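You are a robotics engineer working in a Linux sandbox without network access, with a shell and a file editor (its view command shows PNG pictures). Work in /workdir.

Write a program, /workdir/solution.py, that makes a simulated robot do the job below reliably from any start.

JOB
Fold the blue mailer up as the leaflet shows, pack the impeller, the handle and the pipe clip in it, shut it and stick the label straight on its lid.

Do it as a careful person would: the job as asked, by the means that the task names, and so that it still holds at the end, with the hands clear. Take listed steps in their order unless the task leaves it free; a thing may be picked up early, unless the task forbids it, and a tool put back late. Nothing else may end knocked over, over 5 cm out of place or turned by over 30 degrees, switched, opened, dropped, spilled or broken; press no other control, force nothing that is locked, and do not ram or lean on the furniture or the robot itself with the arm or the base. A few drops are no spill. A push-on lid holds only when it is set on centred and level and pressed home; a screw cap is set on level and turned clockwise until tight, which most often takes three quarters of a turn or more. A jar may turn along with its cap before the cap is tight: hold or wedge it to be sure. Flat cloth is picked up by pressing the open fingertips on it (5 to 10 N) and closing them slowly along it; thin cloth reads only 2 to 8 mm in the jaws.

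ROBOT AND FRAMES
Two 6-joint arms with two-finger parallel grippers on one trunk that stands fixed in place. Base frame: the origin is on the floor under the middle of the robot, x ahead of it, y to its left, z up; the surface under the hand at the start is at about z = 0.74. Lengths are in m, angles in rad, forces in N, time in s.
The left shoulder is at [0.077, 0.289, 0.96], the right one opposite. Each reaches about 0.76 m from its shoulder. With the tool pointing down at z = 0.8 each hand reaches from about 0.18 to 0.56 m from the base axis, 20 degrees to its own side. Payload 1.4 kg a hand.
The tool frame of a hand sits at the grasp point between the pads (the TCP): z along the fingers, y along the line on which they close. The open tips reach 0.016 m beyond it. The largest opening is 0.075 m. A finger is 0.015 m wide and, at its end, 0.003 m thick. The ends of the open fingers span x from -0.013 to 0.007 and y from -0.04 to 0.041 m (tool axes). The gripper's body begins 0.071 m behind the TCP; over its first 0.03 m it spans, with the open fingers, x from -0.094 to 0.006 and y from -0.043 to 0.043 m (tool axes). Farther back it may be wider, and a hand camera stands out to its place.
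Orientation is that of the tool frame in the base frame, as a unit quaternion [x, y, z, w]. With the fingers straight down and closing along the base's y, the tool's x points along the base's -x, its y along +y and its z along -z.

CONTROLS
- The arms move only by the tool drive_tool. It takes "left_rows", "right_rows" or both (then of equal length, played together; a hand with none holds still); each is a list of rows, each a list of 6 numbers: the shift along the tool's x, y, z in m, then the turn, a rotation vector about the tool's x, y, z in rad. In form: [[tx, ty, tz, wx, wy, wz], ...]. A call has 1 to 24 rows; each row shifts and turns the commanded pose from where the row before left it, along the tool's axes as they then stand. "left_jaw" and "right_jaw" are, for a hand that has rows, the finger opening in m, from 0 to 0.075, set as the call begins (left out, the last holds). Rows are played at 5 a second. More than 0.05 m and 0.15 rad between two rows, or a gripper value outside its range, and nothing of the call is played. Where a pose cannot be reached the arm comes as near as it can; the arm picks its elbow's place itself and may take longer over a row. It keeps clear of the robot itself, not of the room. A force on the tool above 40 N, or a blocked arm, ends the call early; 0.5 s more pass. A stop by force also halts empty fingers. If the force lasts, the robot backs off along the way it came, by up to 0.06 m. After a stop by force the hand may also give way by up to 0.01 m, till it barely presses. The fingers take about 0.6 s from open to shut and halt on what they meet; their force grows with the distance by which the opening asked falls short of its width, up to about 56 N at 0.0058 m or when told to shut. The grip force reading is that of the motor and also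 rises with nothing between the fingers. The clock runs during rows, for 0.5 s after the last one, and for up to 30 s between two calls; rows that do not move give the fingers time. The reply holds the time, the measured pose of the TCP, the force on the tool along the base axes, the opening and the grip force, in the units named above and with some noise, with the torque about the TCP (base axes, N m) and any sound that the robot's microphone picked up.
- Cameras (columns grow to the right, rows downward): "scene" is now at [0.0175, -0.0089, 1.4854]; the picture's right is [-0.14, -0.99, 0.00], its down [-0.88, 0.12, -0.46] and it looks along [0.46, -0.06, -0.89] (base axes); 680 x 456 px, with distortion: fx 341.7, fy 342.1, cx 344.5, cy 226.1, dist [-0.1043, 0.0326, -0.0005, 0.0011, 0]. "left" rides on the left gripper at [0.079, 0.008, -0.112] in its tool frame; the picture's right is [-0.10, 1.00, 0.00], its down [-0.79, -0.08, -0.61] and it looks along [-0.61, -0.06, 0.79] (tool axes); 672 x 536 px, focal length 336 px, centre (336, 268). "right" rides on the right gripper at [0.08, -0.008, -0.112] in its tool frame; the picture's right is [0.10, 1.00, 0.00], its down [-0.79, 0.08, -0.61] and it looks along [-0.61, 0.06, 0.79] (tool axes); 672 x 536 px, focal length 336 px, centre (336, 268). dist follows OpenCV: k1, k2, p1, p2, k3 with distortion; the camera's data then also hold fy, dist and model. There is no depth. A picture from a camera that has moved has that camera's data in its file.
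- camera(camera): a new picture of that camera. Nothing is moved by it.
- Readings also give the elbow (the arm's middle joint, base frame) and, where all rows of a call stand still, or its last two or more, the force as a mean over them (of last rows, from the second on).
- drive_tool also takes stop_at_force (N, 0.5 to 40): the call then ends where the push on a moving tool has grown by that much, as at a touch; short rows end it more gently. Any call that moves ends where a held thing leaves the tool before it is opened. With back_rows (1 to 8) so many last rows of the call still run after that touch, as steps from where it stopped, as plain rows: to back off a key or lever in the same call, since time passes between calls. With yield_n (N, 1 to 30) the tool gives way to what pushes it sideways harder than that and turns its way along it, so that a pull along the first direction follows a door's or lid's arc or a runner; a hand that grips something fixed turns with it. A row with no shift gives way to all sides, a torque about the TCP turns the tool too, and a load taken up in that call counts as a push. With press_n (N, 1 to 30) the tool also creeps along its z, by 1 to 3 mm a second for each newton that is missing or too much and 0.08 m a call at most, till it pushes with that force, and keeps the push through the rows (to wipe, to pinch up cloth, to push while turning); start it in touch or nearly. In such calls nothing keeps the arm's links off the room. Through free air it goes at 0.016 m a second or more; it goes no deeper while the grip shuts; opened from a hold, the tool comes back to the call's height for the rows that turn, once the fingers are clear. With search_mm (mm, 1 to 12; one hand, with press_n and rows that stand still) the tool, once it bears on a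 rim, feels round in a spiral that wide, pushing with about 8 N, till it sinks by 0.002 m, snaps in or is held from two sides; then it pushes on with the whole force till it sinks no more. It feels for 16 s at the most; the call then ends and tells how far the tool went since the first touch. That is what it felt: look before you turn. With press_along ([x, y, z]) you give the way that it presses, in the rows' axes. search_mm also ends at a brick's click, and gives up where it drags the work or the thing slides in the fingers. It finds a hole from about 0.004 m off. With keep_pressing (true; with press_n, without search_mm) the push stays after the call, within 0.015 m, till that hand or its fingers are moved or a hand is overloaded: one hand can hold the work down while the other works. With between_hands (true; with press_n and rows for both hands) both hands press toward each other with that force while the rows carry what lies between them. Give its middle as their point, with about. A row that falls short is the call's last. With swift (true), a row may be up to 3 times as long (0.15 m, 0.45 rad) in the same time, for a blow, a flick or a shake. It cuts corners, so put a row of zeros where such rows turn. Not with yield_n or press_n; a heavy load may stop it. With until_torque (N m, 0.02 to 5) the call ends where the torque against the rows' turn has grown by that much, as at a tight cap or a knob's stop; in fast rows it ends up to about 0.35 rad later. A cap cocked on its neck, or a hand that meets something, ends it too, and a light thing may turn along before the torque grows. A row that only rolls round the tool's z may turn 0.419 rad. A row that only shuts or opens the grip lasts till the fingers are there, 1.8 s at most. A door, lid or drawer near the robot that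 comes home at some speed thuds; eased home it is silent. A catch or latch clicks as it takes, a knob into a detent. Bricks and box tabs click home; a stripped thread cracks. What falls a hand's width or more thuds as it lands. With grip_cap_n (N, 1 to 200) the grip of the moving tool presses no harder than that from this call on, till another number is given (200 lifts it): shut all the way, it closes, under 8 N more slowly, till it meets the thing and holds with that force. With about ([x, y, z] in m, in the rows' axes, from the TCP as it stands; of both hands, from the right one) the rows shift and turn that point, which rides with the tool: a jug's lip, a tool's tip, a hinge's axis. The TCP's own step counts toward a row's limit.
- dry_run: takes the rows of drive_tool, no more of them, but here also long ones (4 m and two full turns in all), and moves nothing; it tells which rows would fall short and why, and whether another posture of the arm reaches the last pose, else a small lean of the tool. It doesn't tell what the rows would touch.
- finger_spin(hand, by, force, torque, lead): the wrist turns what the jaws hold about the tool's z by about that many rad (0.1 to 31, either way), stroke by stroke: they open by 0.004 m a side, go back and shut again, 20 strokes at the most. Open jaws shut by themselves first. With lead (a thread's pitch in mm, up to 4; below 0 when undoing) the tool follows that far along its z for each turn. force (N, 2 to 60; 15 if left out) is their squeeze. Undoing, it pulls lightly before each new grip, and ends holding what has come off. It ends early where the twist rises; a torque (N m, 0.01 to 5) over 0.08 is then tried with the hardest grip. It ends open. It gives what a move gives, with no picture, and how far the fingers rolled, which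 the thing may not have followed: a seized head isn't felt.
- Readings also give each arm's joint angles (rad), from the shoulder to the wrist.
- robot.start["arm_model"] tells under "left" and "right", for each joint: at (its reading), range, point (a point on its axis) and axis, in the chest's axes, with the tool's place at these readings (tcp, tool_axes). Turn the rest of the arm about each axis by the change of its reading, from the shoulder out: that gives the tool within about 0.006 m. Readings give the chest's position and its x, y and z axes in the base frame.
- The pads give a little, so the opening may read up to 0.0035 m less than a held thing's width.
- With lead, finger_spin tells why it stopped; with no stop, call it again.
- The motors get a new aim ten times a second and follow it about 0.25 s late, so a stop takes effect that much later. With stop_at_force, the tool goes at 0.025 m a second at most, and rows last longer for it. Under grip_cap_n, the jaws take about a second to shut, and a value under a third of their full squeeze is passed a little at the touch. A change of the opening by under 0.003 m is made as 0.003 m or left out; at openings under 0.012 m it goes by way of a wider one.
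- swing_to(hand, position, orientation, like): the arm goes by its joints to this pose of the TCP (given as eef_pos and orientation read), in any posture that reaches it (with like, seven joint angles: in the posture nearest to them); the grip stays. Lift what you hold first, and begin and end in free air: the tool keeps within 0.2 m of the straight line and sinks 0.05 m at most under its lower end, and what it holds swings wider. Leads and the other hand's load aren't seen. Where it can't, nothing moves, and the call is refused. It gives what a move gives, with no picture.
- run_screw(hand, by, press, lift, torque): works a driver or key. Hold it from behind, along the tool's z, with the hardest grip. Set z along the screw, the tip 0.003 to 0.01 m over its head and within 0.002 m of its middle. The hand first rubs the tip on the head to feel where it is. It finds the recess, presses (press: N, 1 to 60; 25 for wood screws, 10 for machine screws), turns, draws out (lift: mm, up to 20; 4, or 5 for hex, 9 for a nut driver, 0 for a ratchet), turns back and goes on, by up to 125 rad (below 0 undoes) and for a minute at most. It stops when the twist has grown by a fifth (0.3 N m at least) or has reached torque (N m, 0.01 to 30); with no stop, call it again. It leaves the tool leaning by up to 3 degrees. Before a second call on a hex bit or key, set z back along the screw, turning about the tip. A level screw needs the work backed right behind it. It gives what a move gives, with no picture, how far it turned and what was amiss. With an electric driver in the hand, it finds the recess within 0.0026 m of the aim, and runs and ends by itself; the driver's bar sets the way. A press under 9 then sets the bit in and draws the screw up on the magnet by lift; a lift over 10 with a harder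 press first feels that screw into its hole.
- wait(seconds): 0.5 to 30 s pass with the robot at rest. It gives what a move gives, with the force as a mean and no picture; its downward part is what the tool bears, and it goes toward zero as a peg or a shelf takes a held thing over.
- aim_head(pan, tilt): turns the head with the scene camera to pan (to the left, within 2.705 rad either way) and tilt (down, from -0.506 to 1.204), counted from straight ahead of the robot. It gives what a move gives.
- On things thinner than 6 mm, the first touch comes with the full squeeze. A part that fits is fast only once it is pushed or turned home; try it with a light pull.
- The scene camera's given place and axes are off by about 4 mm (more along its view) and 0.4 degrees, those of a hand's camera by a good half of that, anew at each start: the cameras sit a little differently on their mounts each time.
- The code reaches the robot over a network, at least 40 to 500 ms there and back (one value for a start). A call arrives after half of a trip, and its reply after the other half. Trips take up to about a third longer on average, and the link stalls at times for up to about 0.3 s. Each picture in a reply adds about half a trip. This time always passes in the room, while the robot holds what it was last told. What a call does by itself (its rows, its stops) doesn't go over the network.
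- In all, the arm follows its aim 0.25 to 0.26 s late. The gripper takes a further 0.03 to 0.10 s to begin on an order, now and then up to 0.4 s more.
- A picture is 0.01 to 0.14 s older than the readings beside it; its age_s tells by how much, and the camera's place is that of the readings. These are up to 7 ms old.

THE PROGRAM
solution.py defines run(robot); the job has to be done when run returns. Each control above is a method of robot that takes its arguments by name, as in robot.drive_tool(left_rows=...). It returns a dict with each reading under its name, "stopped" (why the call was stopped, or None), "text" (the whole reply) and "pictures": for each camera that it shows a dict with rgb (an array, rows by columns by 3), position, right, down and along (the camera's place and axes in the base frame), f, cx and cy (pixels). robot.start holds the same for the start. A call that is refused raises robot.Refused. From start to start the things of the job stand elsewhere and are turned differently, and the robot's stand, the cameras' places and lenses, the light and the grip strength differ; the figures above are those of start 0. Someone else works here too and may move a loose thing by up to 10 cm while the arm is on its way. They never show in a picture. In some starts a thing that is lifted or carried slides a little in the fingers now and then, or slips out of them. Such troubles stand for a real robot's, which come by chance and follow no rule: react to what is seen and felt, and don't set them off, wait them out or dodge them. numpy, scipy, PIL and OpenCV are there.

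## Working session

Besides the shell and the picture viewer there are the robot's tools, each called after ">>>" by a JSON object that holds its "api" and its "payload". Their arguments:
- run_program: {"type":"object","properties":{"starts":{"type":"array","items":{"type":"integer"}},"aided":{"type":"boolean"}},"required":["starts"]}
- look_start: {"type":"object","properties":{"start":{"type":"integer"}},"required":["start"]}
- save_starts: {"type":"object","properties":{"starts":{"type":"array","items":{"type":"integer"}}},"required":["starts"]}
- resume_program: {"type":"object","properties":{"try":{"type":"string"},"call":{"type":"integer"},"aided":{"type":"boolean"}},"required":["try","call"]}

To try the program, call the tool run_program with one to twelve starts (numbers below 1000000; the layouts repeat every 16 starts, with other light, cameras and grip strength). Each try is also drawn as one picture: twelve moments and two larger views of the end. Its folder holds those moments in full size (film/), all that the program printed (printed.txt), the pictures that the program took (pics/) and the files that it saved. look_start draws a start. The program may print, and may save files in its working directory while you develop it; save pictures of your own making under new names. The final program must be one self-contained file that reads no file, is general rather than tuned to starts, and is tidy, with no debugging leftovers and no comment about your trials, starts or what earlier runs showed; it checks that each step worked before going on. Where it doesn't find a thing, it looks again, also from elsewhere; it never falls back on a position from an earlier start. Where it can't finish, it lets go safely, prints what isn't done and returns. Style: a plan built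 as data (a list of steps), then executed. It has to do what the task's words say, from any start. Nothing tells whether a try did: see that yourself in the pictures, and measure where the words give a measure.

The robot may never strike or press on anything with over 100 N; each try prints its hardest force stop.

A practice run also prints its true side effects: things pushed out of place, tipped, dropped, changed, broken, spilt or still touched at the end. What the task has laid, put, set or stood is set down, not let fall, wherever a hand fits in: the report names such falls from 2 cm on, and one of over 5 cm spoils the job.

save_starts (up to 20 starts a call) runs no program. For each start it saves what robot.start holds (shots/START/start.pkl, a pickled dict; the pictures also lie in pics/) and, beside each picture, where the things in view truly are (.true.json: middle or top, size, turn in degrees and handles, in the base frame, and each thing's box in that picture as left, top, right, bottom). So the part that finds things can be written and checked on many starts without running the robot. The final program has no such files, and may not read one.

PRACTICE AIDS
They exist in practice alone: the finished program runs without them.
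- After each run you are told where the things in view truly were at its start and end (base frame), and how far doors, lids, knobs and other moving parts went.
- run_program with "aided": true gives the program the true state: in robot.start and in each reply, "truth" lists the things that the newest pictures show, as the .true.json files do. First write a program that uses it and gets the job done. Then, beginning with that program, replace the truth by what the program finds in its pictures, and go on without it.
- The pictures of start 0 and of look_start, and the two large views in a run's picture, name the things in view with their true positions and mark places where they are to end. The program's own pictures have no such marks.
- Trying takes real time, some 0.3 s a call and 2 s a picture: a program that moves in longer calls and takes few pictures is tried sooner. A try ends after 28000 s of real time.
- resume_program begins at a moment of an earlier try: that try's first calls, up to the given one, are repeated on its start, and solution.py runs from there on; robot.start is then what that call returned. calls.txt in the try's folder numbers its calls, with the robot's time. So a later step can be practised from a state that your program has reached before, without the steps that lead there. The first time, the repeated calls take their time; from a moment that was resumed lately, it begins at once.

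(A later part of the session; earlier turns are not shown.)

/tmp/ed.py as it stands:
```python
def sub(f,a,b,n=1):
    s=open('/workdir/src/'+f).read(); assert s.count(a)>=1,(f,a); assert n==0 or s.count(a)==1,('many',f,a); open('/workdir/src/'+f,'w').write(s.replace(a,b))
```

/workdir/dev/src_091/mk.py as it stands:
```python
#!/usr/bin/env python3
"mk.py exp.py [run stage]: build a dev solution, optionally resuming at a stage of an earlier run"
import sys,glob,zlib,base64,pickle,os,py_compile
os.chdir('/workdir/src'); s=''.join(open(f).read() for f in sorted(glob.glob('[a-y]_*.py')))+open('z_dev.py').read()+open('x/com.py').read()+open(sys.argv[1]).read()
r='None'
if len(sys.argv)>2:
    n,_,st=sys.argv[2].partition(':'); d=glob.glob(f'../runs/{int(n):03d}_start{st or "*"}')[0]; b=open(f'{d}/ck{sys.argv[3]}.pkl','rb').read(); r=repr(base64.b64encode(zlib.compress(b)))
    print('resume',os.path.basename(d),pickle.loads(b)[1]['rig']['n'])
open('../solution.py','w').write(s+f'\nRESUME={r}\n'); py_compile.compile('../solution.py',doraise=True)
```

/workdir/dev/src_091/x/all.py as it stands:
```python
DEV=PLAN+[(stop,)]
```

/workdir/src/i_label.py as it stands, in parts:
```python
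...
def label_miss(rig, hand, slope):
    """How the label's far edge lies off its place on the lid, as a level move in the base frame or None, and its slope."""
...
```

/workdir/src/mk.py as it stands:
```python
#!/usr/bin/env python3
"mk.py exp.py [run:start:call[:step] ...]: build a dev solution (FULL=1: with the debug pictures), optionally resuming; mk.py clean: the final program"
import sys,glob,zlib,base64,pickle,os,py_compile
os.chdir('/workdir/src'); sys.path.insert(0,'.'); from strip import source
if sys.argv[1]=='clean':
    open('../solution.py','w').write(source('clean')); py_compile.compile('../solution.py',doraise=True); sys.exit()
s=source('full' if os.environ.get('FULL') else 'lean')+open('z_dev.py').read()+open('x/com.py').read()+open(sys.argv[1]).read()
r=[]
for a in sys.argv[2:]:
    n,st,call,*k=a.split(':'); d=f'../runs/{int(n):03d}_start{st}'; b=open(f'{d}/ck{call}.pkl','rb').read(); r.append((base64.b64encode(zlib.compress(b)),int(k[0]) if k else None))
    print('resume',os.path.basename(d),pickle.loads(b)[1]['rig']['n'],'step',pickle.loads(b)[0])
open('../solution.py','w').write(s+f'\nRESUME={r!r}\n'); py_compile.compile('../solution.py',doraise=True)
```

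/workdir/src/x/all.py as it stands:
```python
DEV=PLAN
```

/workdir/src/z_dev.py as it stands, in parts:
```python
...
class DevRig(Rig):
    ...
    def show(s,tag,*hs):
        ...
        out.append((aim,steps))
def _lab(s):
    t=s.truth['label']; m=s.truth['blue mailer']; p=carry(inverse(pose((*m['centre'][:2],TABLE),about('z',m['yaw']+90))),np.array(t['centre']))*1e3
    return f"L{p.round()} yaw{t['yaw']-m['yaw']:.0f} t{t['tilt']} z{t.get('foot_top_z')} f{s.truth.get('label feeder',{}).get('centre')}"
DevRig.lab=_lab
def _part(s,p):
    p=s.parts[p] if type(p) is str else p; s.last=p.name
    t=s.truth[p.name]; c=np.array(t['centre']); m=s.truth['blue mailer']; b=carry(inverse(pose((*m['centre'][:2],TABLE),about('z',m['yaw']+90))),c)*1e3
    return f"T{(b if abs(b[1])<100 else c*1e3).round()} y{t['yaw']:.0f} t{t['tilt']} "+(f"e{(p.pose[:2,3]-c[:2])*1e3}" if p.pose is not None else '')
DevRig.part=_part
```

```bash
cd /workdir/src; cat i_label.py; cat mock.py | head -80
```

```text
# ---------------------------------------------------------------- the label

LIP = 30.3
LABEL_HOME = pose(np.array([-42.5, -17, LID_TOP]) * MM)
FAR_EDGE = np.array([LABEL_LONG * MM, 0, 0])


class Pinch:
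    """The right hand's hold on a front corner of the label: which corner, and how the hand comes to it."""

    def __init__(self, corner, skew, flip, rise):
        self.corner, self.rise = corner, rise
        self.reach = min(18, 24 * cos(rise))
        self.jaw = min(75, 2 * (self.reach * sin(rise) + 15) / cos(rise))
        self.on_lip = pose((-self.reach * MM, corner * 42 * MM, 0), about("z", skew) @ about("y", 90) @ about("z", 90 * flip))

    def place(self, label, rise, back=0):
        """The fingertips' pose with the label's lip bent up by rise degrees."""
        return label @ pose((LIP * MM, 0, 0), about("y", rise)) @ self.on_lip @ pose((0, 0, -back * MM))

    def peel(self, label):
        """The way that prises the corner up and draws the label off sideways."""
        hinge = np.array([0, self.corner * 30 * MM, 0])
        return [self.place(label @ pose(np.array([0, -self.corner * inward, up]) * MM)
                           @ pivot(hinge, (self.corner * roll * DEG, 0, 0)), self.rise)
                for inward, up, roll in ((0, 2, 20), (6, 20, 20), (15, 45, 10), (20, 80, 0))]

    def hull(self, tip):
        """Corners round the held label, however it droops."""
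        lip = tip @ inverse(self.on_lip)
        corners = np.c_[oblong(-LIP - 5, LABEL_LONG - LIP + 5, LABEL_WIDE / 2 + 8), np.zeros(4)] * MM
        return np.vstack([carry(lip @ pose(axes=about("y", bend)), corners) for bend in (-25, 25)])

    def lay(self, home, slope, rise, up=0):
        """The fingertips' pose with the label's far edge at its place, and the label sloping up from it."""
        return self.place(raised(home, up) @ pivot(FAR_EDGE, (0, slope * DEG, 0)), rise - slope)


def plan_pinch(rig, home):
    """The pinch, and the lip's rise on the lid, that leave the right arm most room at both ends."""
    label, options = rig.label.pose, []
    for corner, skew, flip in product((1, -1), (0, -15, 15, -30, 30, -45), (-1, 1)):
        ends = [[], []]
        for rise in (30, 45, 60):
            pinch = Pinch(corner, skew, flip, rise)
            path = [pinch.place(label, rise, 25), pinch.place(label, rise), *pinch.peel(label)]
            room = rig.room("right", path, pinch.jaw, partial(to_feeder, rig))[-1]
            ends[0].append((min(room, 0.012) - rise * 1e-4, rise, pinch))
            path = [pinch.lay(home, rise, rise, 40), pinch.lay(home, 16, rise), pinch.lay(home, 16, rise) @ pose((0, 0, -0.045))]
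            ends[1].append((min(rig.room("right", path, 14)[-1], 0.012) - rise * 1e-4, rise))
        (first, _, pinch), (second, rise) = max(ends[0]), max(ends[1])
        options.append((min(first, second) - abs(skew) * 5e-5 - 0.001 * (corner < 0), len(options), pinch, rise))
    room, _, pinch, rise = max(options)
    if room < -0.012:
        raise Trouble("the right hand can't reach the label")
    rig.show(f"pinch {room*1e3:.1f} corner {pinch.corner} rise {pinch.rise} {rise} z {pinch.on_lip[:3,2]*10} x {pinch.on_lip[:3,0]*10}")
    pinch.last_rise = rise
    return pinch


def on_feeder(rig, hand, doubt):
    """Whether the hand's camera shows the label on its feeder, about so many mm from where it was last seen."""
    found, share = fit_sheet(rig.picture(hand), rig.label.pose, LABEL, np.multiply(doubt, (1, 1, 0.8, 0.3, 0.3, 0.4)))
    rig.show(f"  label {share:.2f} {(inverse(rig.label.pose)@found)[:3,3]*1e3} {turn_of(inverse(rig.label.pose)@found)/DEG}")
    if share > 0.55:
        rig.label.pose = found
    return share > 0.55


def see_label(rig, hand, doubt):
    if not on_feeder(rig, hand, doubt):
        raise Trouble("the label isn't where it was")
    return rig.label.pose


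def label_miss(rig, hand, slope):
    """How the label's far edge lies off its place on the lid, as a level move in the base frame or None, and its slope."""
    view = rig.picture(hand)
    rig.mailer.fit(view)
    meant = rig.mailer.frame @ LABEL_HOME @ pose(FAR_EDGE)
    tilted = meant @ pose(axes=about("y", slope))
    found, share = fit_sheet(view, tilted, oblong(-LABEL_LONG, 0, LABEL_WIDE / 2), (7, 7, 2, 4, 1 + slope / 5, 4))
    across = found[:3, 1]
    level = pose((*found[:2, 3], meant[2, 3]), turn(UP * np.arctan2(-across[0], across[1])))
    rig.show(f"  miss {share:.2f} {(inverse(meant)@found)[:3,3]*1e3} {turn_of(inverse(meant)@level)[2]/DEG:.1f} {turn_of(inverse(meant)@found)/DEG} {rig.lab()}")
    return level @ inverse(meant) if share > 0.4 else None, -np.arcsin(found[2, 0]) / DEG


def take_label(rig):
    """Pinch a corner of the label's lip and peel the label off its feeder."""
    hand, arm = "right", rig.arms["right"]
    if rig.pinch or "lid" in rig.mailer.laden:
        return
    step_back(rig)
    fetch(rig)
    find_label(rig)
    pinch, label = plan_pinch(rig, rig.mailer.frame @ LABEL_HOME), rig.label.pose
    rig.travel(hand, pinch.peel(label)[-1], jaw=pinch.jaw)
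    label = see_label(rig, hand, 12)
    rig.move(hand, [raised(pinch.place(label, pinch.rise, 25), 25), pinch.place(label, pinch.rise, 25)], step=12, settle=1)
    label = see_label(rig, hand, 4)
    rig.move(hand, pinch.place(label, pinch.rise), step=6, settle=2)
    rig.call("camera", camera=hand); rig.show(f"at {carry(inverse(label),arm.tip[:3,3])*1e3} meant {carry(inverse(label),arm.goal[:3,3])*1e3}")
    rig.move(hand, arm.goal, jaw=0, rest=6)
    rig.call("camera", camera=hand); rig.show(f"shut {carry(inverse(label),arm.tip[:3,3])*1e3} {rig.lab()}", hand)
    path = pinch.peel(label)
    for target, pull in zip(path, (3, 3, 1, 0)):
        rig.move(hand, target, step=4, swing=4, force=pull * UP, loaded=True)
        rig.call("camera", camera=hand); rig.show(f"peel {(arm.tip-target)[:3,3]*1e3} {rig.lab()}", hand)
    if on_feeder(rig, hand, 5):
        raise Trouble("the label has stayed on its feeder")
    rig.pinch = pinch


def lay_label(rig):
    """Set the label's far edge on the lid, trim its place under the other hand's camera, and lay it down."""
    hand, other, arm, pinch = "right", "left", rig.arms["right"], rig.pinch

    def watch():
        before = rig.mailer.frame
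        for camera in (other, hand):
            rig.look(camera, pinch.hull(arm.tip))
        rig.show(f"  watch {off_by(before, rig.mailer.frame)} {rig.odd}")
        if np.any(np.greater(off_by(before, rig.mailer.frame), (15, 6))):
            raise Trouble("the mailer has been moved")

    if not pinch:
        return
    rise = pinch.last_rise
    rig.travel(hand, pinch.lay(rig.mailer.frame @ LABEL_HOME, rise + 12, rise, 45), loaded=True)
    rig.travel(other, rig.at(48, 64, LID_TOP + 150, aim(other, 95, 25)), jaw=0)
    watch()
    home = rig.mailer.frame @ LABEL_HOME
    rig.move(hand, [pinch.lay(home, rise + 12, rise, 8), pinch.lay(home, 30, rise, 2)], step=10, settle=1, loaded=True)
    watch()
    rig.move(other, rig.at(24, 28, LID_TOP + 60, aim(other, 95, 25)))
    for _ in range(4):
        miss, _ = label_miss(rig, other, 28)
        if miss is None or np.all(np.less(off_by(miss @ home, home), (2, 1))):
            break
        home = inverse(miss) @ pose((arm.tip - arm.goal)[:3, 3] * (1, 1, 0)) @ home
        rig.move(hand, pinch.lay(home, 30, rise, 2), step=4, swing=2, settle=2, loaded=True)
    rig.move(hand, [pinch.lay(home, slope, rise) for slope in (23, 16)], step=3, settle=1, loaded=True)
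    label_miss(rig, other, 14); rig.show("low")
    hold(rig, other, 28, -20 + pinch.corner * 25, (95, 25, 0), 12, LID_TOP, over=30)
    rig.pinch = None
    rig.mailer.laden.add("lid")
    rig.move(hand, pose(arm.tip[:3, 3], arm.goal[:3, :3]), jaw=12, rest=4)
    rig.move(hand, [arm.goal @ pose((0, 0, -back * MM)) for back in (15, 45)], step=4, force=[-3 * arm.goal[:3, 2], (0, 0, 0)])
    rig.call("camera", camera=hand); rig.show(f"out {rig.lab()}", hand, other)
    let_go(rig, other, 60)
    park(rig, other)
    park(rig, hand)


def press_label(rig):
    """Dab the label down all over with the open fingertips, from the far edge to the lip, and the lid with it."""
    hand = "left"

    def inspect():
        rig.travel(hand, rig.at(0, 15, LID_TOP + 70, aim(hand, 95, 25)), jaw=75)
        rig.mailer.shaken(3, 1.5)
        miss, slope = label_miss(rig, hand, 0)
        if miss is None:
            raise Trouble("the label doesn't show on the lid")
        return inverse(rig.mailer.frame) @ miss @ rig.mailer.frame @ LABEL_HOME, slope

    def dab(x, y, up):
        return rig.mailer.frame @ label @ pose(np.array([x, y, up]) * MM, aim(hand, 30, 20))

    rig.check_place()
    label, slope = inspect()
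    for spots in (list(product((76, 45, 15), (20, 0, -20))), [(15, 10)], [(30, 10)]):
        rig.move(hand, dab(*spots[0], 50), jaw=38, settle=1)
        rig.mailer.fit(rig.picture(hand))
        for x, y in spots:
            rig.move(hand, dab(x, y, 14), step=12, settle=1)
            rig.move(hand, [dab(x, y, 2), dab(x, y, 0), dab(x, y, 0)], step=4, force=np.outer((0, 4, 8), -UP), rest=4)
            rig.move(hand, [dab(x, y, up) for up in (0, 0, 0, 3, 14)], step=4, force=np.outer((5, 2, 0, 0, 0), -UP))
            rig.call("camera", camera=hand); rig.show(f"dab", hand)
        rig.move(hand, dab(x, y, 45))
        label, slope = inspect()
        if slope < 0.5:
            break
    park(rig, hand)
    if np.any(np.greater(off_by(label, LABEL_HOME), (15, 5))):
        raise Trouble("the label doesn't lie straight on the lid")
    if slope > 3:
        raise Trouble("the lid doesn't stay down")
"kinematic stand-in for the robot: catches exceptions, unreachable poses and keep-clear hits. usage: mock.py start"
import sys,os,pickle,json,glob,io,contextlib
sys.path[:0]=['/workdir','/workdir/dev']; os.chdir('/workdir/dev'); import geo
os.makedirs('/tmp/mock',exist_ok=True); os.chdir('/tmp/mock')
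import solution as S, numpy as np
S.MOCK=True
import g2; os.chdir('/tmp/mock')
S.fit_sheet=lambda v,p,o,s:(p,float(v.name=="left" or M0.jaw["right"]>0.005))
def _reloc(t,*a):
    if t.x[:2].any(): return 1
    m=M0.rig.truth['blue mailer']; t.x[:3]=*m['centre'][:2],((m['yaw']+270)%360-180)*S.DEG; return 1
S.Tracker.relocate=_reloc; S.Tracker.agreement=lambda t,v:1
S.Tracker.update=lambda t,v:(np.arange(200),np.ones(200,bool))
def _search(t,v,c,r,least=0):
    if t.pose is None: T=M0.rig.truth[t.name]; lab=t.name=='label'; t.pose=S.pose(T['centre'],S.about('z',T['yaw']+90*lab))@S.pose((-0.0455*lab,0,0))
    t.score=1; M0.was[t.name]=S.on_table(t); return True
S.Thing.search=_search
_sd=S.set_down
def set_down(rig,end):
    part=rig.parts[rig.last]; part.pose=end@S.inverse(M0.at)@M0.was[part.name]; _sd(rig,end)
S.set_down=set_down
S.Tracker.surprise=lambda t,v:(-1,0,0)
S.Tracker.find=lambda t,v,n,lo,hi:(t.expect(n,t.angle(n),0.5),99)[1]
class Mock:
    class Refused(Exception): pass
    def __init__(s,n):
        s.start=pickle.load(open(f'/workdir/shots/{n}/start.pkl','rb')); t={}
        for f in glob.glob(f'/workdir/shots/{n}/pics/*.true.json'):
            j=json.load(open(f)); t.update({x['name']:x for x in(j if isinstance(j,list) else j['things'])})
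        s.start['truth']=list(t.values()); s.said=set()
        s.X={h:S.inverse(S.Arm(h,s.start).chain(S.Arm(h,s.start).q)[0])@S.View(h,s.start['pictures'][h]).told for h in S.HANDS}
    def attach(s,rig):
        s.rig=rig; rig.seed=False; s.q={h:a.q for h,a in rig.arms.items()}; s.jaw={h:a.jaw for h,a in rig.arms.items()}
        cm=S.Arm.commands
        def commands(arm,path,forces,*x):
            q=arm.wanted; out=cm(arm,path,forces,*x); o=rig.arms[S.OTHER[arm.hand]]; B=geo.full(o.hand,o.goal,o.wanted,o.jaw)
            for M,qc in list(zip(path,out))[::2]+[(path[-1],out[-1])]:
                C=geo.full(arm.hand,arm.chain(qc)[0]@S.TIP,qc,arm.jaw); Bc=geo.full(o.hand,o.chain(o.sent)[0]@S.TIP,o.sent,o.jaw)
                q=arm.solve(M,q); M0=M; M=arm.chain(q+arm.offset)[0]@S.TIP; bent=np.linalg.norm(S.turn_of(M0[:3,:3].T@M[:3,:3]))/S.DEG; A=geo.full(arm.hand,M,q,arm.jaw); l=geo.hand(arm.hand,arm.jaw)[1]; n=len(l)
                fr=rig.mailer.poses; hc=g2.handclear(arm.hand,M,s.jaw[arm.hand] if s.nj is None else s.nj,fr); hc.pop('plate'); hc.pop('table'); hc.update({'L'+k:d.min() for k,d in g2.pd(fr,A[n:]).items()})
                for k,v,lim in(*[(k,v,0.003) for k,v in hc.items()],('cplate',geo.plate(C[:n,:3]).min(),0.010),('clink',(geo.plate(C[n:,:3])-C[n:,3]).min(),0.018),('carm',geo.armarm(C[::2],Bc[::2]),0.015),('plate',geo.plate(A[:n,:3]).min(),0.008),('arm',geo.armarm(A[::2],B[::2]),0.015),('feeder',(S.to_feeder(rig,A[:,:3])-A[:,3]).min() if rig.label.pose is not None and rig.step!='take_label' else 1,0.012),('table',A[:n][l>1,2].min()-0.74,0.008),('bent',-bent/1000,-0.001)):
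                    if v<lim: s.warn(rig,arm.hand,k,v,M)
            return out
        S.Arm.commands=commands; mv=S.Rig.move
        def move(r,h,*a,**k):
            s.nj=k['jaw']/1000 if k.get('jaw') is not None else None; return mv(r,h,*a,**k)
        S.Rig.move=move
    nj=None; W={}; was={}
    def warn(s,rig,h,k,v,M):
        key=(rig.stage,h,k); p=S.carry(S.inverse(rig.mailer.frame),M[:3,3])*1e3; w=s.W.setdefault(key,[9,None,rig.n,rig.n]); w[3]=rig.n
        if v<w[0]: w[:2]=v,p
    def reply(s):
        r=dict(stopped=None,text='',t=0)
        for h,a in s.rig.arms.items():
            q=np.zeros(7); q[S.JOINTS]=s.q[h]; r.update({h+'_joint angles':q,h+'_eef_pos':a.chain(s.q[h])[0][:3,3],h+'_force':[0,0,0],h+'_gripper_width':0.009 if abs(s.jaw[h]-0.007)<1e-6 else max(s.jaw[h],0.002),h+'_grasp_force':33})
        return r
    def drive_tool(s,**k):
        for h in S.HANDS:
            if h+'_rows' in k:
                R=np.array(k[h+'_rows']); assert len(R)<=24 and np.linalg.norm(R[:,:3],axis=1).max()<0.05 and np.linalg.norm(R[:,3:],axis=1).max()<0.15
                s.q[h]=s.rig.arms[h].wanted; s.jaw[h]=k.get(h+'_jaw',s.jaw[h])
        if k.get('grip_cap_n')==32: s.jaw['left' if 'left_jaw' in k else 'right']=0.0086
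        if k.get('grip_cap_n')==22:
            s.at=s.rig.arms['left'].goal; s.jaw['left']=S.HANDLING[s.rig.last].width/1e3
        r=s.reply()
        if abs(k.get('left_jaw',0)-0.013)<1e-9 or abs(k.get('right_jaw',0)-0.013)<1e-9: r['text']='heard: click, click'
        return r
    def swing_to(s,**k): return s.reply()
    def wait(s,seconds): return s.reply()
    def aim_head(s,pan,tilt): return s.reply()
    def camera(s,camera):
        p=dict(s.start['pictures'][camera]); p['rgb']=p['rgb']*0+120
        if camera in S.HANDS:
            M=s.rig.arms[camera].chain(s.q[camera])[0]@s.X[camera]; p.update(position=M[:3,3],right=M[:3,0],down=M[:3,1],along=M[:3,2])
        return dict(stopped=None,text='',pictures={camera:p})
o=io.StringIO()
M0=Mock(int(sys.argv[1]))
with contextlib.redirect_stdout(o): S.run(M0)
for l in o.getvalue().split('\n'):
    if l.startswith(('EXC','stroke')) or len(sys.argv)>2: print(l)
```

```bash
cd /workdir/src; python3 - <<'E'
import sys; sys.path.insert(0,'/tmp')
from ed import sub
sub('i_label.py','    label_miss(rig, other, 14); rig.show("low")\n','    rig.show("low")\n')
sub('z_dev.py',"def _lab(s):\n","def _lab(s):\n    if 'label' not in s.truth: return ''\n")
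sub('z_dev.py',"s.last=p.name\n","s.last=p.name\n    if p.name not in s.truth: return ''\n")
E
./mk.py x/all.py; cat /tmp/ck.py; cat lg.sh; ls ../shots | tr '\n' ' '; ls ../shots/15; cp -r /workdir/src /workdir/dev/src_109
```

```text
import sys,glob,pickle,re,os
run=sys.argv[1]; steps=[int(x) for x in sys.argv[2].split(',')]; names=sys.argv[3].split(',')
TN={'front':'front wall','back':'back wall','lid':'lid','tuck':'tuck flap'}
for s in('left','right'): TN.update({s[0]+'o':f'{s} outer wall',s[0]+'t':f'{s} wall top',s[0]+'i':f'{s} inner wall',s[0]+'fe':f'{s} front ear',s[0]+'be':f'{s} back ear',s[0]+'w':f'{s} lid wing'})
for d in sorted(glob.glob(f'/workdir/runs/{int(run):03d}_start*'),key=lambda d:int(d.split('start')[1])):
    out=[];seen=set()
    for f in sorted(glob.glob(d+'/ck*.pkl'),key=lambda f:int(re.findall(r'\d+',f)[-1])):
        k,st=pickle.load(open(f,'rb'))
        for w in steps:
            if k>=w and w not in seen:
                seen.add(w); T=st['rig']['truth']
                out.append(f"[{k}] "+' '.join(f"{n}{T.get('blue mailer '+TN[n],{}).get('now',-99):.0f}" for n in names))
    print(d.split('start')[1].rjust(2),' | '.join(out))
#!/bin/bash
# lg.sh run start from to : part of a log, without the slide's rows
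sed -n "/^== ${3:-0} /,/^== ${4:-999} /p" /workdir/runs/$(printf %03d $1)_start$2/log.txt | grep -v '^    [0-9]' | grep -v "^  !! [0-9]* \[.stops so far[^,]*,[^,]*N.\]$" | cut -c1-${W:-190}
0 1 10 11 12 13 14 15 16 17 18 19 2 20 21 22 23 24 25 26 27 28 29 3 30 31 32 33 34 35 36 37 38 39 4 40 41 42 43 44 45 46 47 48 49 5 50 51 52 56 6 7 72 8 88 9 pics
start.pkl
```

>>> {"api": "run_program", "payload": {"starts": [143,148,150,147], "aided": true}}

```text
start 143: the program ran to its end; ended at 1944 s after 972 calls; force stops 0; side effects: none; picture: runs/110_start143/film.png
truly, at the start (base frame, m): blue mailer middle [0.582, -0.053, 0.741], turned 98.0 degrees; impeller middle [0.429, 0.315, 0.748], turned 42.0 degrees; blue mailer inside top [0.578, -0.053, 0.743], turned 98.0 degrees; handle middle [0.537, 0.282, 0.748], turned -20.0 degrees; pipe clip middle [0.353, 0.228, 0.748], turned -85.0 degrees; label middle [0.389, -0.295, 0.815], turned -82.0 degrees; blue mailer tuck flap middle [0.32, -0.091, 0.741], turned to -0.0 degrees (shut 90.0, open 0.0); blue mailer lid middle [0.404, -0.079, 0.741], turned to -0.0 degrees (shut 90.0, open 0.0); blue mailer left lid wing middle [0.419, -0.18, 0.741], turned to 0.0 degrees (shut 90.0, open 0.0); blue mailer right lid wing middle [0.389, 0.022, 0.741], turned to 0.0 degrees (shut 90.0, open 0.0); blue mailer back wall middle [0.492, -0.066, 0.741], turned to -0.0 degrees (shut 90.0, open 0.0); label feeder middle [0.426, -0.289, 0.777], turned -82.0 degrees; blue mailer left back ear middle [0.509, -0.175, 0.741], turned to 0.0 degrees (shut 90.0, open 0.0); blue mailer right back ear middle [0.477, 0.043, 0.741], turned to 0.0 degrees (shut 90.0, open 0.0); blue mailer left outer wall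 middle [0.599, -0.174, 0.741], turned to -0.0 degrees (shut 90.0, open 0.0); blue mailer right outer wall middle [0.564, 0.068, 0.741], turned to -0.0 degrees (shut 90.0, open 0.0)
truly, at the end (base frame, m): label middle [0.39, 0.032, 0.81], turned -67.0 degrees; label feeder middle [0.426, -0.29, 0.777], turned -81.0 degrees; blue mailer left wall top middle [0.348, 0.129, 0.81], turned to 81.9 degrees (shut 90.0, open 0.0); blue mailer left outer wall middle [0.347, 0.132, 0.776], turned to 89.6 degrees (shut 90.0, open 0.0); blue mailer left lid wing middle [0.352, 0.122, 0.783], turned to 91.4 degrees (shut 90.0, open 0.0)
truly, parts that move: blue mailer tuck flap turns from 90 (shut) to 0 (open) degrees: -0 at the start, -0.4 to 132.3 on the way, 89.5 at the end; blue mailer lid turns from 90 (shut) to 0 (open) degrees: -0 at the start, -6.5 to 91.5 on the way, 90.2 at the end; blue mailer left lid wing turns from 90 (shut) to 0 (open) degrees: 0 at the start, 0 to 154.7 on the way, 91.4 at the end; blue mailer right lid wing turns from 90 (shut) to 0 (open) degrees: 0 at the start, 0 to 157.1 on the way, 93.3 at the end; blue mailer back wall turns from 90 (shut) to 0 (open) degrees: -0 at the start, -0 to 153 on the way, 90.9 at the end; blue mailer left back ear turns from 90 (shut) to 0 (open) degrees: 0 at the start, -47.5 to 146.2 on the way, 89.8 at the end; blue mailer right back ear turns from 90 (shut) to 0 (open) degrees: 0 at the start, -47.5 to 146.4 on the way, 90 at the end; blue mailer left outer wall turns from 90 (shut) to 0 (open) degrees: -0 at the start, -0 to 90.5 on the way, 89.6 at the end
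END 56 972

start 148: the program ran to its end; ended at 1823 s after 830 calls; force stops 0; side effects: none; picture: runs/110_start148/film.png
truly, at the start (base frame, m): blue mailer middle [0.387, -0.105, 0.741], turned -117.0 degrees; impeller middle [0.372, 0.144, 0.748], turned -23.0 degrees; blue mailer inside top [0.39, -0.107, 0.743], turned -117.0 degrees; handle middle [0.475, 0.181, 0.748], turned 29.0 degrees; pipe clip middle [0.334, 0.232, 0.748], turned 53.0 degrees; label middle [0.343, -0.389, 0.815], turned -93.0 degrees; blue mailer front wall middle [0.306, -0.064, 0.741], turned to 0.0 degrees (shut 90.0, open 0.0); blue mailer right front ear middle [0.257, -0.163, 0.741], turned to -0.0 degrees (shut 90.0, open 0.0); blue mailer right outer wall middle [0.331, -0.214, 0.741], turned to -0.0 degrees (shut 90.0, open 0.0); blue mailer right wall top middle [0.314, -0.248, 0.741], turned to 0.0 degrees (shut 90.0, open 0.0); blue mailer right inner wall middle [0.298, -0.281, 0.741], turned to 0.0 degrees (shut 90.0, open 0.0); blue mailer right back ear middle [0.416, -0.244, 0.741], turned to 0.0 degrees (shut 90.0, open 0.0); blue mailer back wall middle [0.468, -0.146, 0.741], turned to -0.0 degrees (shut 90.0, open 0.0); blue mailer left front ear middle [0.357, 0.033, 0.741], turned to -0.0 degrees (shut 90.0, open 0.0); blue mailer left outer wall middle [0.442, 0.004, 0.741], turned to -0.0 degrees (shut 90.0, open 0.0); blue mailer left back ear middle [0.516, -0.047, 0.741], turned to 0.0 degrees (shut 90.0, open 0.0)
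truly, at the end (base frame, m): label middle [0.39, 0.001, 0.81], turned -63.0 degrees; label feeder middle [0.381, -0.391, 0.777], turned -93.0 degrees; blue mailer left wall top middle [0.342, 0.096, 0.81], turned to 89.3 degrees (shut 90.0, open 0.0); blue mailer left outer wall middle [0.34, 0.099, 0.776], turned to 89.6 degrees (shut 90.0, open 0.0); blue mailer left lid wing middle [0.348, 0.088, 0.783], turned to 93.7 degrees (shut 90.0, open 0.0)
truly, parts that move: blue mailer front wall turns from 90 (shut) to 0 (open) degrees: 0 at the start, 0 to 89.5 on the way, 89.4 at the end; blue mailer right front ear turns from 90 (shut) to 0 (open) degrees: -0 at the start, -0 to 141.3 on the way, 89.5 at the end; blue mailer right outer wall turns from 90 (shut) to 0 (open) degrees: -0 at the start, -0.1 to 90.4 on the way, 89.6 at the end; blue mailer right wall top turns from 90 (shut) to 0 (open) degrees: 0 at the start, -0.1 to 99.6 on the way, 89.3 at the end; blue mailer right inner wall turns from 90 (shut) to 0 (open) degrees: 0 at the start, 0 to 110.3 on the way, 90.1 at the end; blue mailer right back ear turns from 90 (shut) to 0 (open) degrees: 0 at the start, -20.7 to 157.9 on the way, 90 at the end; blue mailer back wall turns from 90 (shut) to 0 (open) degrees: -0 at the start, -0 to 145.4 on the way, 90.9 at the end; blue mailer left front ear turns from 90 (shut) to 0 (open) degrees: -0 at the start, -0 to 145.4 on the way, 89.5 at the end
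END 56 830

start 150: the program ran to its end; ended at 1666 s after 787 calls; force stops 0; side effects: none; picture: runs/110_start150/film.png
truly, at the start (base frame, m): blue mailer middle [0.298, -0.04, 0.741], turned -103.0 degrees; impeller middle [0.482, 0.077, 0.748], turned -128.0 degrees; blue mailer inside top [0.302, -0.041, 0.743], turned -103.0 degrees; handle middle [0.444, 0.295, 0.748], turned 140.0 degrees; pipe clip middle [0.552, 0.167, 0.748], turned 65.0 degrees; label middle [0.382, -0.415, 0.815], turned -125.0 degrees; blue mailer right outer wall middle [0.27, -0.16, 0.741], turned to -0.0 degrees (shut 90.0, open 0.0); blue mailer right back ear middle [0.36, -0.167, 0.741], turned to 0.0 degrees (shut 90.0, open 0.0); blue mailer right wall top middle [0.262, -0.196, 0.741], turned to 0.0 degrees (shut 90.0, open 0.0); blue mailer right inner wall middle [0.254, -0.232, 0.741], turned to 0.0 degrees (shut 90.0, open 0.0); blue mailer back wall middle [0.386, -0.061, 0.741], turned to -0.0 degrees (shut 90.0, open 0.0); blue mailer right front ear middle [0.186, -0.128, 0.741], turned to -0.0 degrees (shut 90.0, open 0.0); blue mailer front wall middle [0.21, -0.02, 0.741], turned to 0.0 degrees (shut 90.0, open 0.0); blue mailer right lid wing middle [0.45, -0.18, 0.741], turned to 0.0 degrees (shut 90.0, open 0.0); blue mailer lid middle [0.473, -0.08, 0.741], turned to -0.0 degrees (shut 90.0, open 0.0); blue mailer left back ear middle [0.409, 0.047, 0.741], turned to 0.0 degrees (shut 90.0, open 0.0)
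truly, at the end (base frame, m): label middle [0.389, -0.003, 0.81], turned -64.0 degrees; label feeder middle [0.413, -0.437, 0.777], turned -125.0 degrees; blue mailer left wall top middle [0.341, 0.094, 0.809], turned to 92.1 degrees (shut 90.0, open 0.0); blue mailer left outer wall middle [0.339, 0.097, 0.776], turned to 89.6 degrees (shut 90.0, open 0.0); blue mailer left lid wing middle [0.346, 0.086, 0.783], turned to 91.9 degrees (shut 90.0, open 0.0)
truly, parts that move: blue mailer right outer wall turns from 90 (shut) to 0 (open) degrees: -0 at the start, -0 to 90.4 on the way, 89.6 at the end; blue mailer right back ear turns from 90 (shut) to 0 (open) degrees: 0 at the start, -36.7 to 151.9 on the way, 89.5 at the end; blue mailer right wall top turns from 90 (shut) to 0 (open) degrees: 0 at the start, 0 to 99.7 on the way, 90.2 at the end; blue mailer right inner wall turns from 90 (shut) to 0 (open) degrees: 0 at the start, 0 to 110.5 on the way, 89.2 at the end; blue mailer back wall turns from 90 (shut) to 0 (open) degrees: -0 at the start, -0 to 150.3 on the way, 90.9 at the end; blue mailer right front ear turns from 90 (shut) to 0 (open) degrees: -0 at the start, -0 to 146.9 on the way, 89.5 at the end; blue mailer front wall turns from 90 (shut) to 0 (open) degrees: 0 at the start, 0 to 96.5 on the way, 89.4 at the end; blue mailer right lid wing turns from 90 (shut) to 0 (open) degrees: 0 at the start, 0 to 159.5 on the way, 93.5 at the end
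END 56 787

start 147: the program ran to its end; ended at 1827 s after 819 calls; force stops 0; side effects: none; picture: runs/110_start147/film.png
truly, at the start (base frame, m): blue mailer middle [0.396, -0.176, 0.741], turned -97.0 degrees; impeller middle [0.326, 0.134, 0.748], turned 138.0 degrees; blue mailer inside top [0.399, -0.176, 0.743], turned -97.0 degrees; handle middle [0.576, 0.087, 0.748], turned 37.0 degrees; pipe clip middle [0.463, 0.238, 0.748], turned 154.0 degrees; label middle [0.588, -0.528, 0.815], turned -54.0 degrees; blue mailer front wall middle [0.306, -0.164, 0.741], turned to 0.0 degrees (shut 90.0, open 0.0); blue mailer right front ear middle [0.293, -0.274, 0.741], turned to -0.0 degrees (shut 90.0, open 0.0); blue mailer right outer wall middle [0.38, -0.297, 0.741], turned to -0.0 degrees (shut 90.0, open 0.0); blue mailer right wall top middle [0.375, -0.334, 0.741], turned to 0.0 degrees (shut 90.0, open 0.0); blue mailer back wall middle [0.485, -0.187, 0.741], turned to -0.0 degrees (shut 90.0, open 0.0); blue mailer right inner wall middle [0.371, -0.371, 0.741], turned to 0.0 degrees (shut 90.0, open 0.0); blue mailer right back ear middle [0.47, -0.296, 0.741], turned to 0.0 degrees (shut 90.0, open 0.0); blue mailer left front ear middle [0.321, -0.055, 0.741], turned to -0.0 degrees (shut 90.0, open 0.0); blue mailer left outer wall middle [0.411, -0.054, 0.741], turned to -0.0 degrees (shut 90.0, open 0.0); blue mailer left back ear middle [0.498, -0.078, 0.741], turned to 0.0 degrees (shut 90.0, open 0.0)
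truly, at the end (base frame, m): label middle [0.4, 0.003, 0.809], turned -63.0 degrees; blue mailer left wall top middle [0.351, 0.096, 0.809], turned to 91.8 degrees (shut 90.0, open 0.0); blue mailer left outer wall middle [0.35, 0.099, 0.776], turned to 89.6 degrees (shut 90.0, open 0.0); label feeder middle [0.618, -0.506, 0.777], turned -54.0 degrees; blue mailer left lid wing middle [0.357, 0.089, 0.783], turned to 92.6 degrees (shut 90.0, open 0.0)
truly, parts that move: blue mailer front wall turns from 90 (shut) to 0 (open) degrees: 0 at the start, 0 to 95.8 on the way, 89.4 at the end; blue mailer right front ear turns from 90 (shut) to 0 (open) degrees: -0 at the start, -0 to 147.8 on the way, 89.5 at the end; blue mailer right outer wall turns from 90 (shut) to 0 (open) degrees: -0 at the start, -0 to 90.4 on the way, 89.6 at the end; blue mailer right wall top turns from 90 (shut) to 0 (open) degrees: 0 at the start, -0.1 to 99.5 on the way, 90.4 at the end; blue mailer back wall turns from 90 (shut) to 0 (open) degrees: -0 at the start, -0 to 148.3 on the way, 90.9 at the end; blue mailer right inner wall turns from 90 (shut) to 0 (open) degrees: 0 at the start, 0 to 110.4 on the way, 89 at the end; blue mailer right back ear turns from 90 (shut) to 0 (open) degrees: 0 at the start, -28.2 to 156.9 on the way, 89.9 at the end; blue mailer left front ear turns from 90 (shut) to 0 (open) degrees: -0 at the start, -0 to 147 on the way, 89.5 at the end
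END 56 819
```

```bash
cd /workdir/src; ls ../runs/110_start143 | wc -l; W=170 ./lg.sh 110 143 8 25
```

```text
200
== 8 raise_back left @292 t=561
  arc 92 now 92 b3 shift[-2.4 -3.5  1.7] #302 l:[ 64.2  56.8 206.2] F[ 4  1 -2] j0.0/44 back=85 lid=8
hold #313 r:[  17.4 -151.4    4. ] F[ 0 -4 24] j0.0/44 back=39 lid=1
  arc 142 now 142 b1 shift[-1.4 -0.3 -0.7] #319 l:[-93.4  57.9 138.6] F[3 1 1] j0.0/45 lid=7
root 16 138 #320 l:[ 6.  45.9 51.6] F[-2  0  9] j0.0/45 back=138 lbe=-4 lid=2 rbe=-4
press 3.0 polar 147.7 #322 l:[-1.5 44.5 42.7] F[ 0  1 16] j0.0/44 back=147 lbe=-24 rbe=-24
press 3.7 polar 149.8 #323 l:[-3.1 44.4 40.7] F[ 0  0 14] j0.0/44 back=149 lbe=-29 rbe=-29
press 3.8 polar 150.9 #324 l:[-3.9 44.7 39.5] F[ 0  0 13] j0.0/44 lbe=-34 rbe=-34
press 3.5 polar 151.8 #325 l:[-4.2 45.1 38.4] F[-2  1 13] j0.0/45 back=152 lbe=-40 lid=-1 rbe=-40
press 2.9 polar 152.3 #326 l:[-4.1 45.3 37.6] F[-2  1 12] j0.0/44 lbe=-44 rbe=-44
press 2.3 polar 152.6 #327 l:[-4.2 45.5 37.3] F[-1  0 12] j0.0/45 lbe=-46 lid=-3 rbe=-46
press 1.5 polar 152.7 #328 l:[-4.  45.9 37. ] F[-2  1 12] j0.0/44 
  measure back likely 86 -> 94.0+-1.0 true 92.1 #332 box(313,41,-2) e(5,4,1) back=92 lid=2 rbe=-24
== 9 flatten_wing left @335 t=671
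pinched #341 l:[ 47.4  68.4 134.1] F[ 3 -1  0] j2.4/54 box(312,42,-2) e(6,3,1) lbe=-24 lw=2
  measure left wing likely 4 -> 7.5+-1.1 true 5.7 #344 box(312,42,-2) e(5,5,1) lw=6
== 10 step_back @344 t=688
back #348 
== 11 move_on @348 t=698
stroke left 8 [ 30. 200.   3.] [ 0.9 -1.4 -9.9] to [420.  75.] 0 #348 
stroke right 8 [  30. -200.    3.] [ 0.9  1.4 -9.9] to [420.  75.] 0 #353 
  end [ 3.5 -1.1 -0.3] [2.4 0.7 0.3] #363 
shoved #370 box(406,63,-2) e(4,6,1) 
== 12 raise_front right @370 t=739
tipped #376 l:[147.    9.4 128.3] F[-5  2  0] j0.0/41 box(417,63,-3,t20) e(-7,7,2) back=74 lbe=-19 lid=-0 rbe=-20
fork #378 r:[-89.1 -43.6  47.5] F[-2 -3  1] j56.4/0 
  !! 379 ['stopped in row 2 (right hand): the held thing left the tool; the commanded pose is now the measured one']
shut #383 r:[-81.7 -43.5  55.8] F[1 2 0] j7.6/14 box(415,65,-3,t13) e(-5,5,2) back=80 front=29
down #385 r:[-75.6 -44.4  31.9] F[-3 -1  5] j7.2/12 box(421,64,-3) e(-11,6,2) front=44
over #387 r:[-35.1 -38.8  47.2] F[-4 -2  7] j6.4/7 box(433,65,-4) e(-23,5,3) front=88
  measure front likely 55 -> 49.9+-0.6 true 49.8 #390 box(417,70,-4) e(4,7,2) front=50
== 13 hold_front right @390 t=796
held #399 r:[-63.  -21.1  38.4] F[-3 -2 10] j2.0/58 box(420,69,-4) e(7,7,2) front=83
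== 14 right_back left @399 t=808
  arc 103 now 103 b0 shift[ 0.4  1.2 -1.6] #407 l:[ 26.1  57.5 201.4] F[ 0  0 -3] j0.0/41 back=99
  measure back likely 86 -> 93.4+-1.3 true 91.9 #410 back=92
== 15 fold_ear left back @410 t=830
  arc 148 now 148 b-1 shift[-3.9 -1.8 -2.9] #426 l:[31.4 57.3 22.9] F[-4  2  3] j0.0/42 back=77 lbe=145
  measure back likely 72 -> 75.9+-0.6 true 76.6 #432 lbe=86
  measure left back ear likely 85 -> 87.0+-0.6 true 86.5 #433 
== 16 fold_ear left front @433 t=878
  arc 148 now 147 b-0 shift[-3.1  1.2 -2.7] #447 l:[-35.   57.7  39. ] F[-2  0  2] j0.0/42 box(424,66,-6) e(6,9,3) lfe=139
  measure left front ear likely 84 -> 84.9+-1.0 true 82.8 #452 box(424,67,-6) e(5,9,2) lfe=83
== 17 lift_wall left 137 18 @452 t=920
rolled [16.3 -0.2 -0.8] li95 lo2 b42 ro10 ri2 #457 l:[-23.7 248.1  28.1] F[-1 -1  2] j0.0/42 r:[-65.4 -46.1  69.7] F[1 2 2] j2.0/58 box(418,53,-5,t16) e(10,24,1) back=80 
under #458 l:[ -7.2 184.9  44.9] F[-4 -2  1] j0.0/41 
lifted #462 l:[ -2.  133.7 110.6] F[ 3  2 -2] j0.0/41 r:[-60.9 -22.8  38.7] F[-3 -4  8] j2.0/58 box(422,64,-5) e(4,11,2) lfe=85 li=6 lo=63 lt=7 ro=1
  measure left outer likely 30 -> 31.3+-0.2 true ? #464 lfe=83 li=1 rt=1
== 18 right_back left @465 t=947
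  strayed left [  3.6   9.2  30.4 -37.6  11.6  26.4] [ 1.2 -2.5  2.3] #466 box(422,64,-5) e(3,5,2) 
  arc 103 now 103 b0 shift[ 1.1  3.5 -4.4] #475 l:[ 24.6  57.2 201.2] F[ 2 -1 -2] j0.0/41 box(422,65,-5,t1) e(3,5,2) back=92 front=85 lid=12
  measure back likely 86 -> 91.9+-1.2 true 92.3 #478 box(422,65,-5) e(3,5,2) lid=2
== 19 right_front right @478 t=971
front righted #479 r:[-56.8 -18.4  38.7] F[-4 -2  7] j2.0/58 front=87
== 20 curl_wall left @479 t=972
up #484 l:[ -2.9 108.7 116.1] F[ 2  4 -2] j0.0/41 box(427,58,-7) e(1,8,3) back=72 lfe=88 lo=79 lt=1 lw=56
== 21 wipe_wall left @487 t=989
wipe 57 48 [-1.   0.1 -4.6] #488 l:[-2.4 61.2 75.3] F[ 1  2 -1] j48.0/0 back=75 lbe=98 li=16 lo=90 lt=62 lw=26
wipe 56 38 [-2.5  0.2 -4.3] #489 l:[-1.5 62.3 60. ] F[-4  4  6] j38.4/0 li=53 lt=60
wipe 50 34 [-2.4  0.2 -4.2] #490 l:[-0.3 63.1 50.4] F[-3  6  8] j32.8/2 lbe=94 li=87 lt=51
  !! 491 ['stopped in row 6 (left hand): the held thing left the tool; the commanded pose is now the measured one']
wipe 40 32 [-0.8  0.1 -3.7] #493 l:[ 4.5 63.9 39.1] F[-3  3 12] j30.8/5 lbe=92 li=105 lt=44
wipe 28 30 [ 0.3 -0.  -5.1] #494 l:[11.7 65.1 30.4] F[-7  3 15] j31.2/8 box(431,57,-7) e(1,8,2) lbe=89 li=110
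wipe 20 30 [ 0.2 -0.  -7.8] #495 l:[18.5 65.9 24.4] F[-10   4  18] j31.6/19 box(435,55,-8) e(0,9,2) back=76 li=112
wipe 19 30 [  1.   -0.1 -11. ] #496 l:[19.8 66.1 24.3] F[-13   3  22] j31.2/12 box(437,54,-9) e(-0,9,3) 
== 22 lock_wall left @496 t=1005 l-res [-19.6  69.   -4.3 -39.9   6.  -14.2] r-res [  9.7   8.6  -4.2  18.6 -59.4  -8.3]
close #497 l:[20.6 73.8 27.6] F[ 4  3 -5] j9.6/29 li=124 lt=54
press 20 #498 l:[14.4 75.6 17.5] F[-7  2 26] j8.4/30 back=79 li=122 lt=57
eased 13 #499 l:[14.9 73.9 18.5] F[-6  0 26] j14.4/15 lt=49
eased 0 #500 l:[14.8 75.8 17.7] F[-5  2 27] j8.4/34 back=80 lt=57
eased 13 #501 l:[15.7 74.9 18.7] F[-4  1 26] j12.8/1 li=114 lt=63
eased 0 #502 l:[15.6 75.9 18.4] F[-7  2 26] j8.8/31 li=115 lt=65
eased 13 #503 l:[16.1 74.8 18.4] F[-7 -1 25] j12.8/0 li=109 lt=68
close #505 l:[21.2 76.  27.8] F[2 2 0] j8.4/41 box(437,55,-8) e(-1,8,2) back=82 li=118 lt=62
press 22 #506 l:[13.1 74.6 15.9] F[-6  4 27] j8.4/41 
eased 13 #507 l:[13.6 73.5 16. ] F[-4  0 26] j12.8/1 li=108 lt=69
eased 0 #508 l:[13.2 74.8 15.5] F[-5  3 26] j8.8/40 li=110
eased 13 #509 l:[13.7 74.  16. ] F[-4  2 26] j12.8/0 
eased 0 #510 l:[13.4 74.8 15.4] F[-6  2 26] j8.8/39 
eased 13 #511 l:[13.5 73.8 15.7] F[-3  2 26] j12.8/1 
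close #513 l:[20.5 76.  27.6] F[ 2  3 -2] j8.8/36 li=117 lt=63
press 23 #514 l:[13.  76.7 15.4] F[-7  3 28] j8.8/35 
eased 13 #515 l:[12.9 75.9 14.6] F[-5  1 27] j12.8/1 li=107 lt=70
eased 0 #516 l:[12.3 77.1 14.2] F[-4  2 28] j8.8/38 li=110
eased 13 #517 l:[12.1 76.2 13.9] F[-4  0 26] j12.8/0 
eased 0 #518 l:[11.9 77.3 13.9] F[-5  3 28] j8.8/39 
eased 13 #519 l:[11.9 76.2 14. ] F[-4 -1 26] j12.8/0 
close #521 l:[20.3 76.2 31.3] F[3 2 0] j8.8/39 li=118 lt=62
press 24 #522 l:[12.4 76.3 18.8] F[-7  3 28] j8.4/39 
  !! 523 ['heard: click, click']
eased 13 #523 l:[ 8.8 74.9 12.5] F[-3  0 25] j12.4/0 li=98 lt=82
== 23 hold_wall left @524 t=1070 r-res [  7.9   8.4  -2.4  16.5 -60.6  -8.3]
wall held #526 l:[13.9 76.3 27.6] F[ 2  2 -1] j8.8/34 back=88 li=96 lt=84
== 24 let_front_go right @526 t=1073 l-res [ 14.5 -42.5 -12.1   5.7  25.  -26. ] r-res [  7.9   8.4  -1.7  14.  -57.6  -5.3]
== 25 make_way @530 t=1078
```

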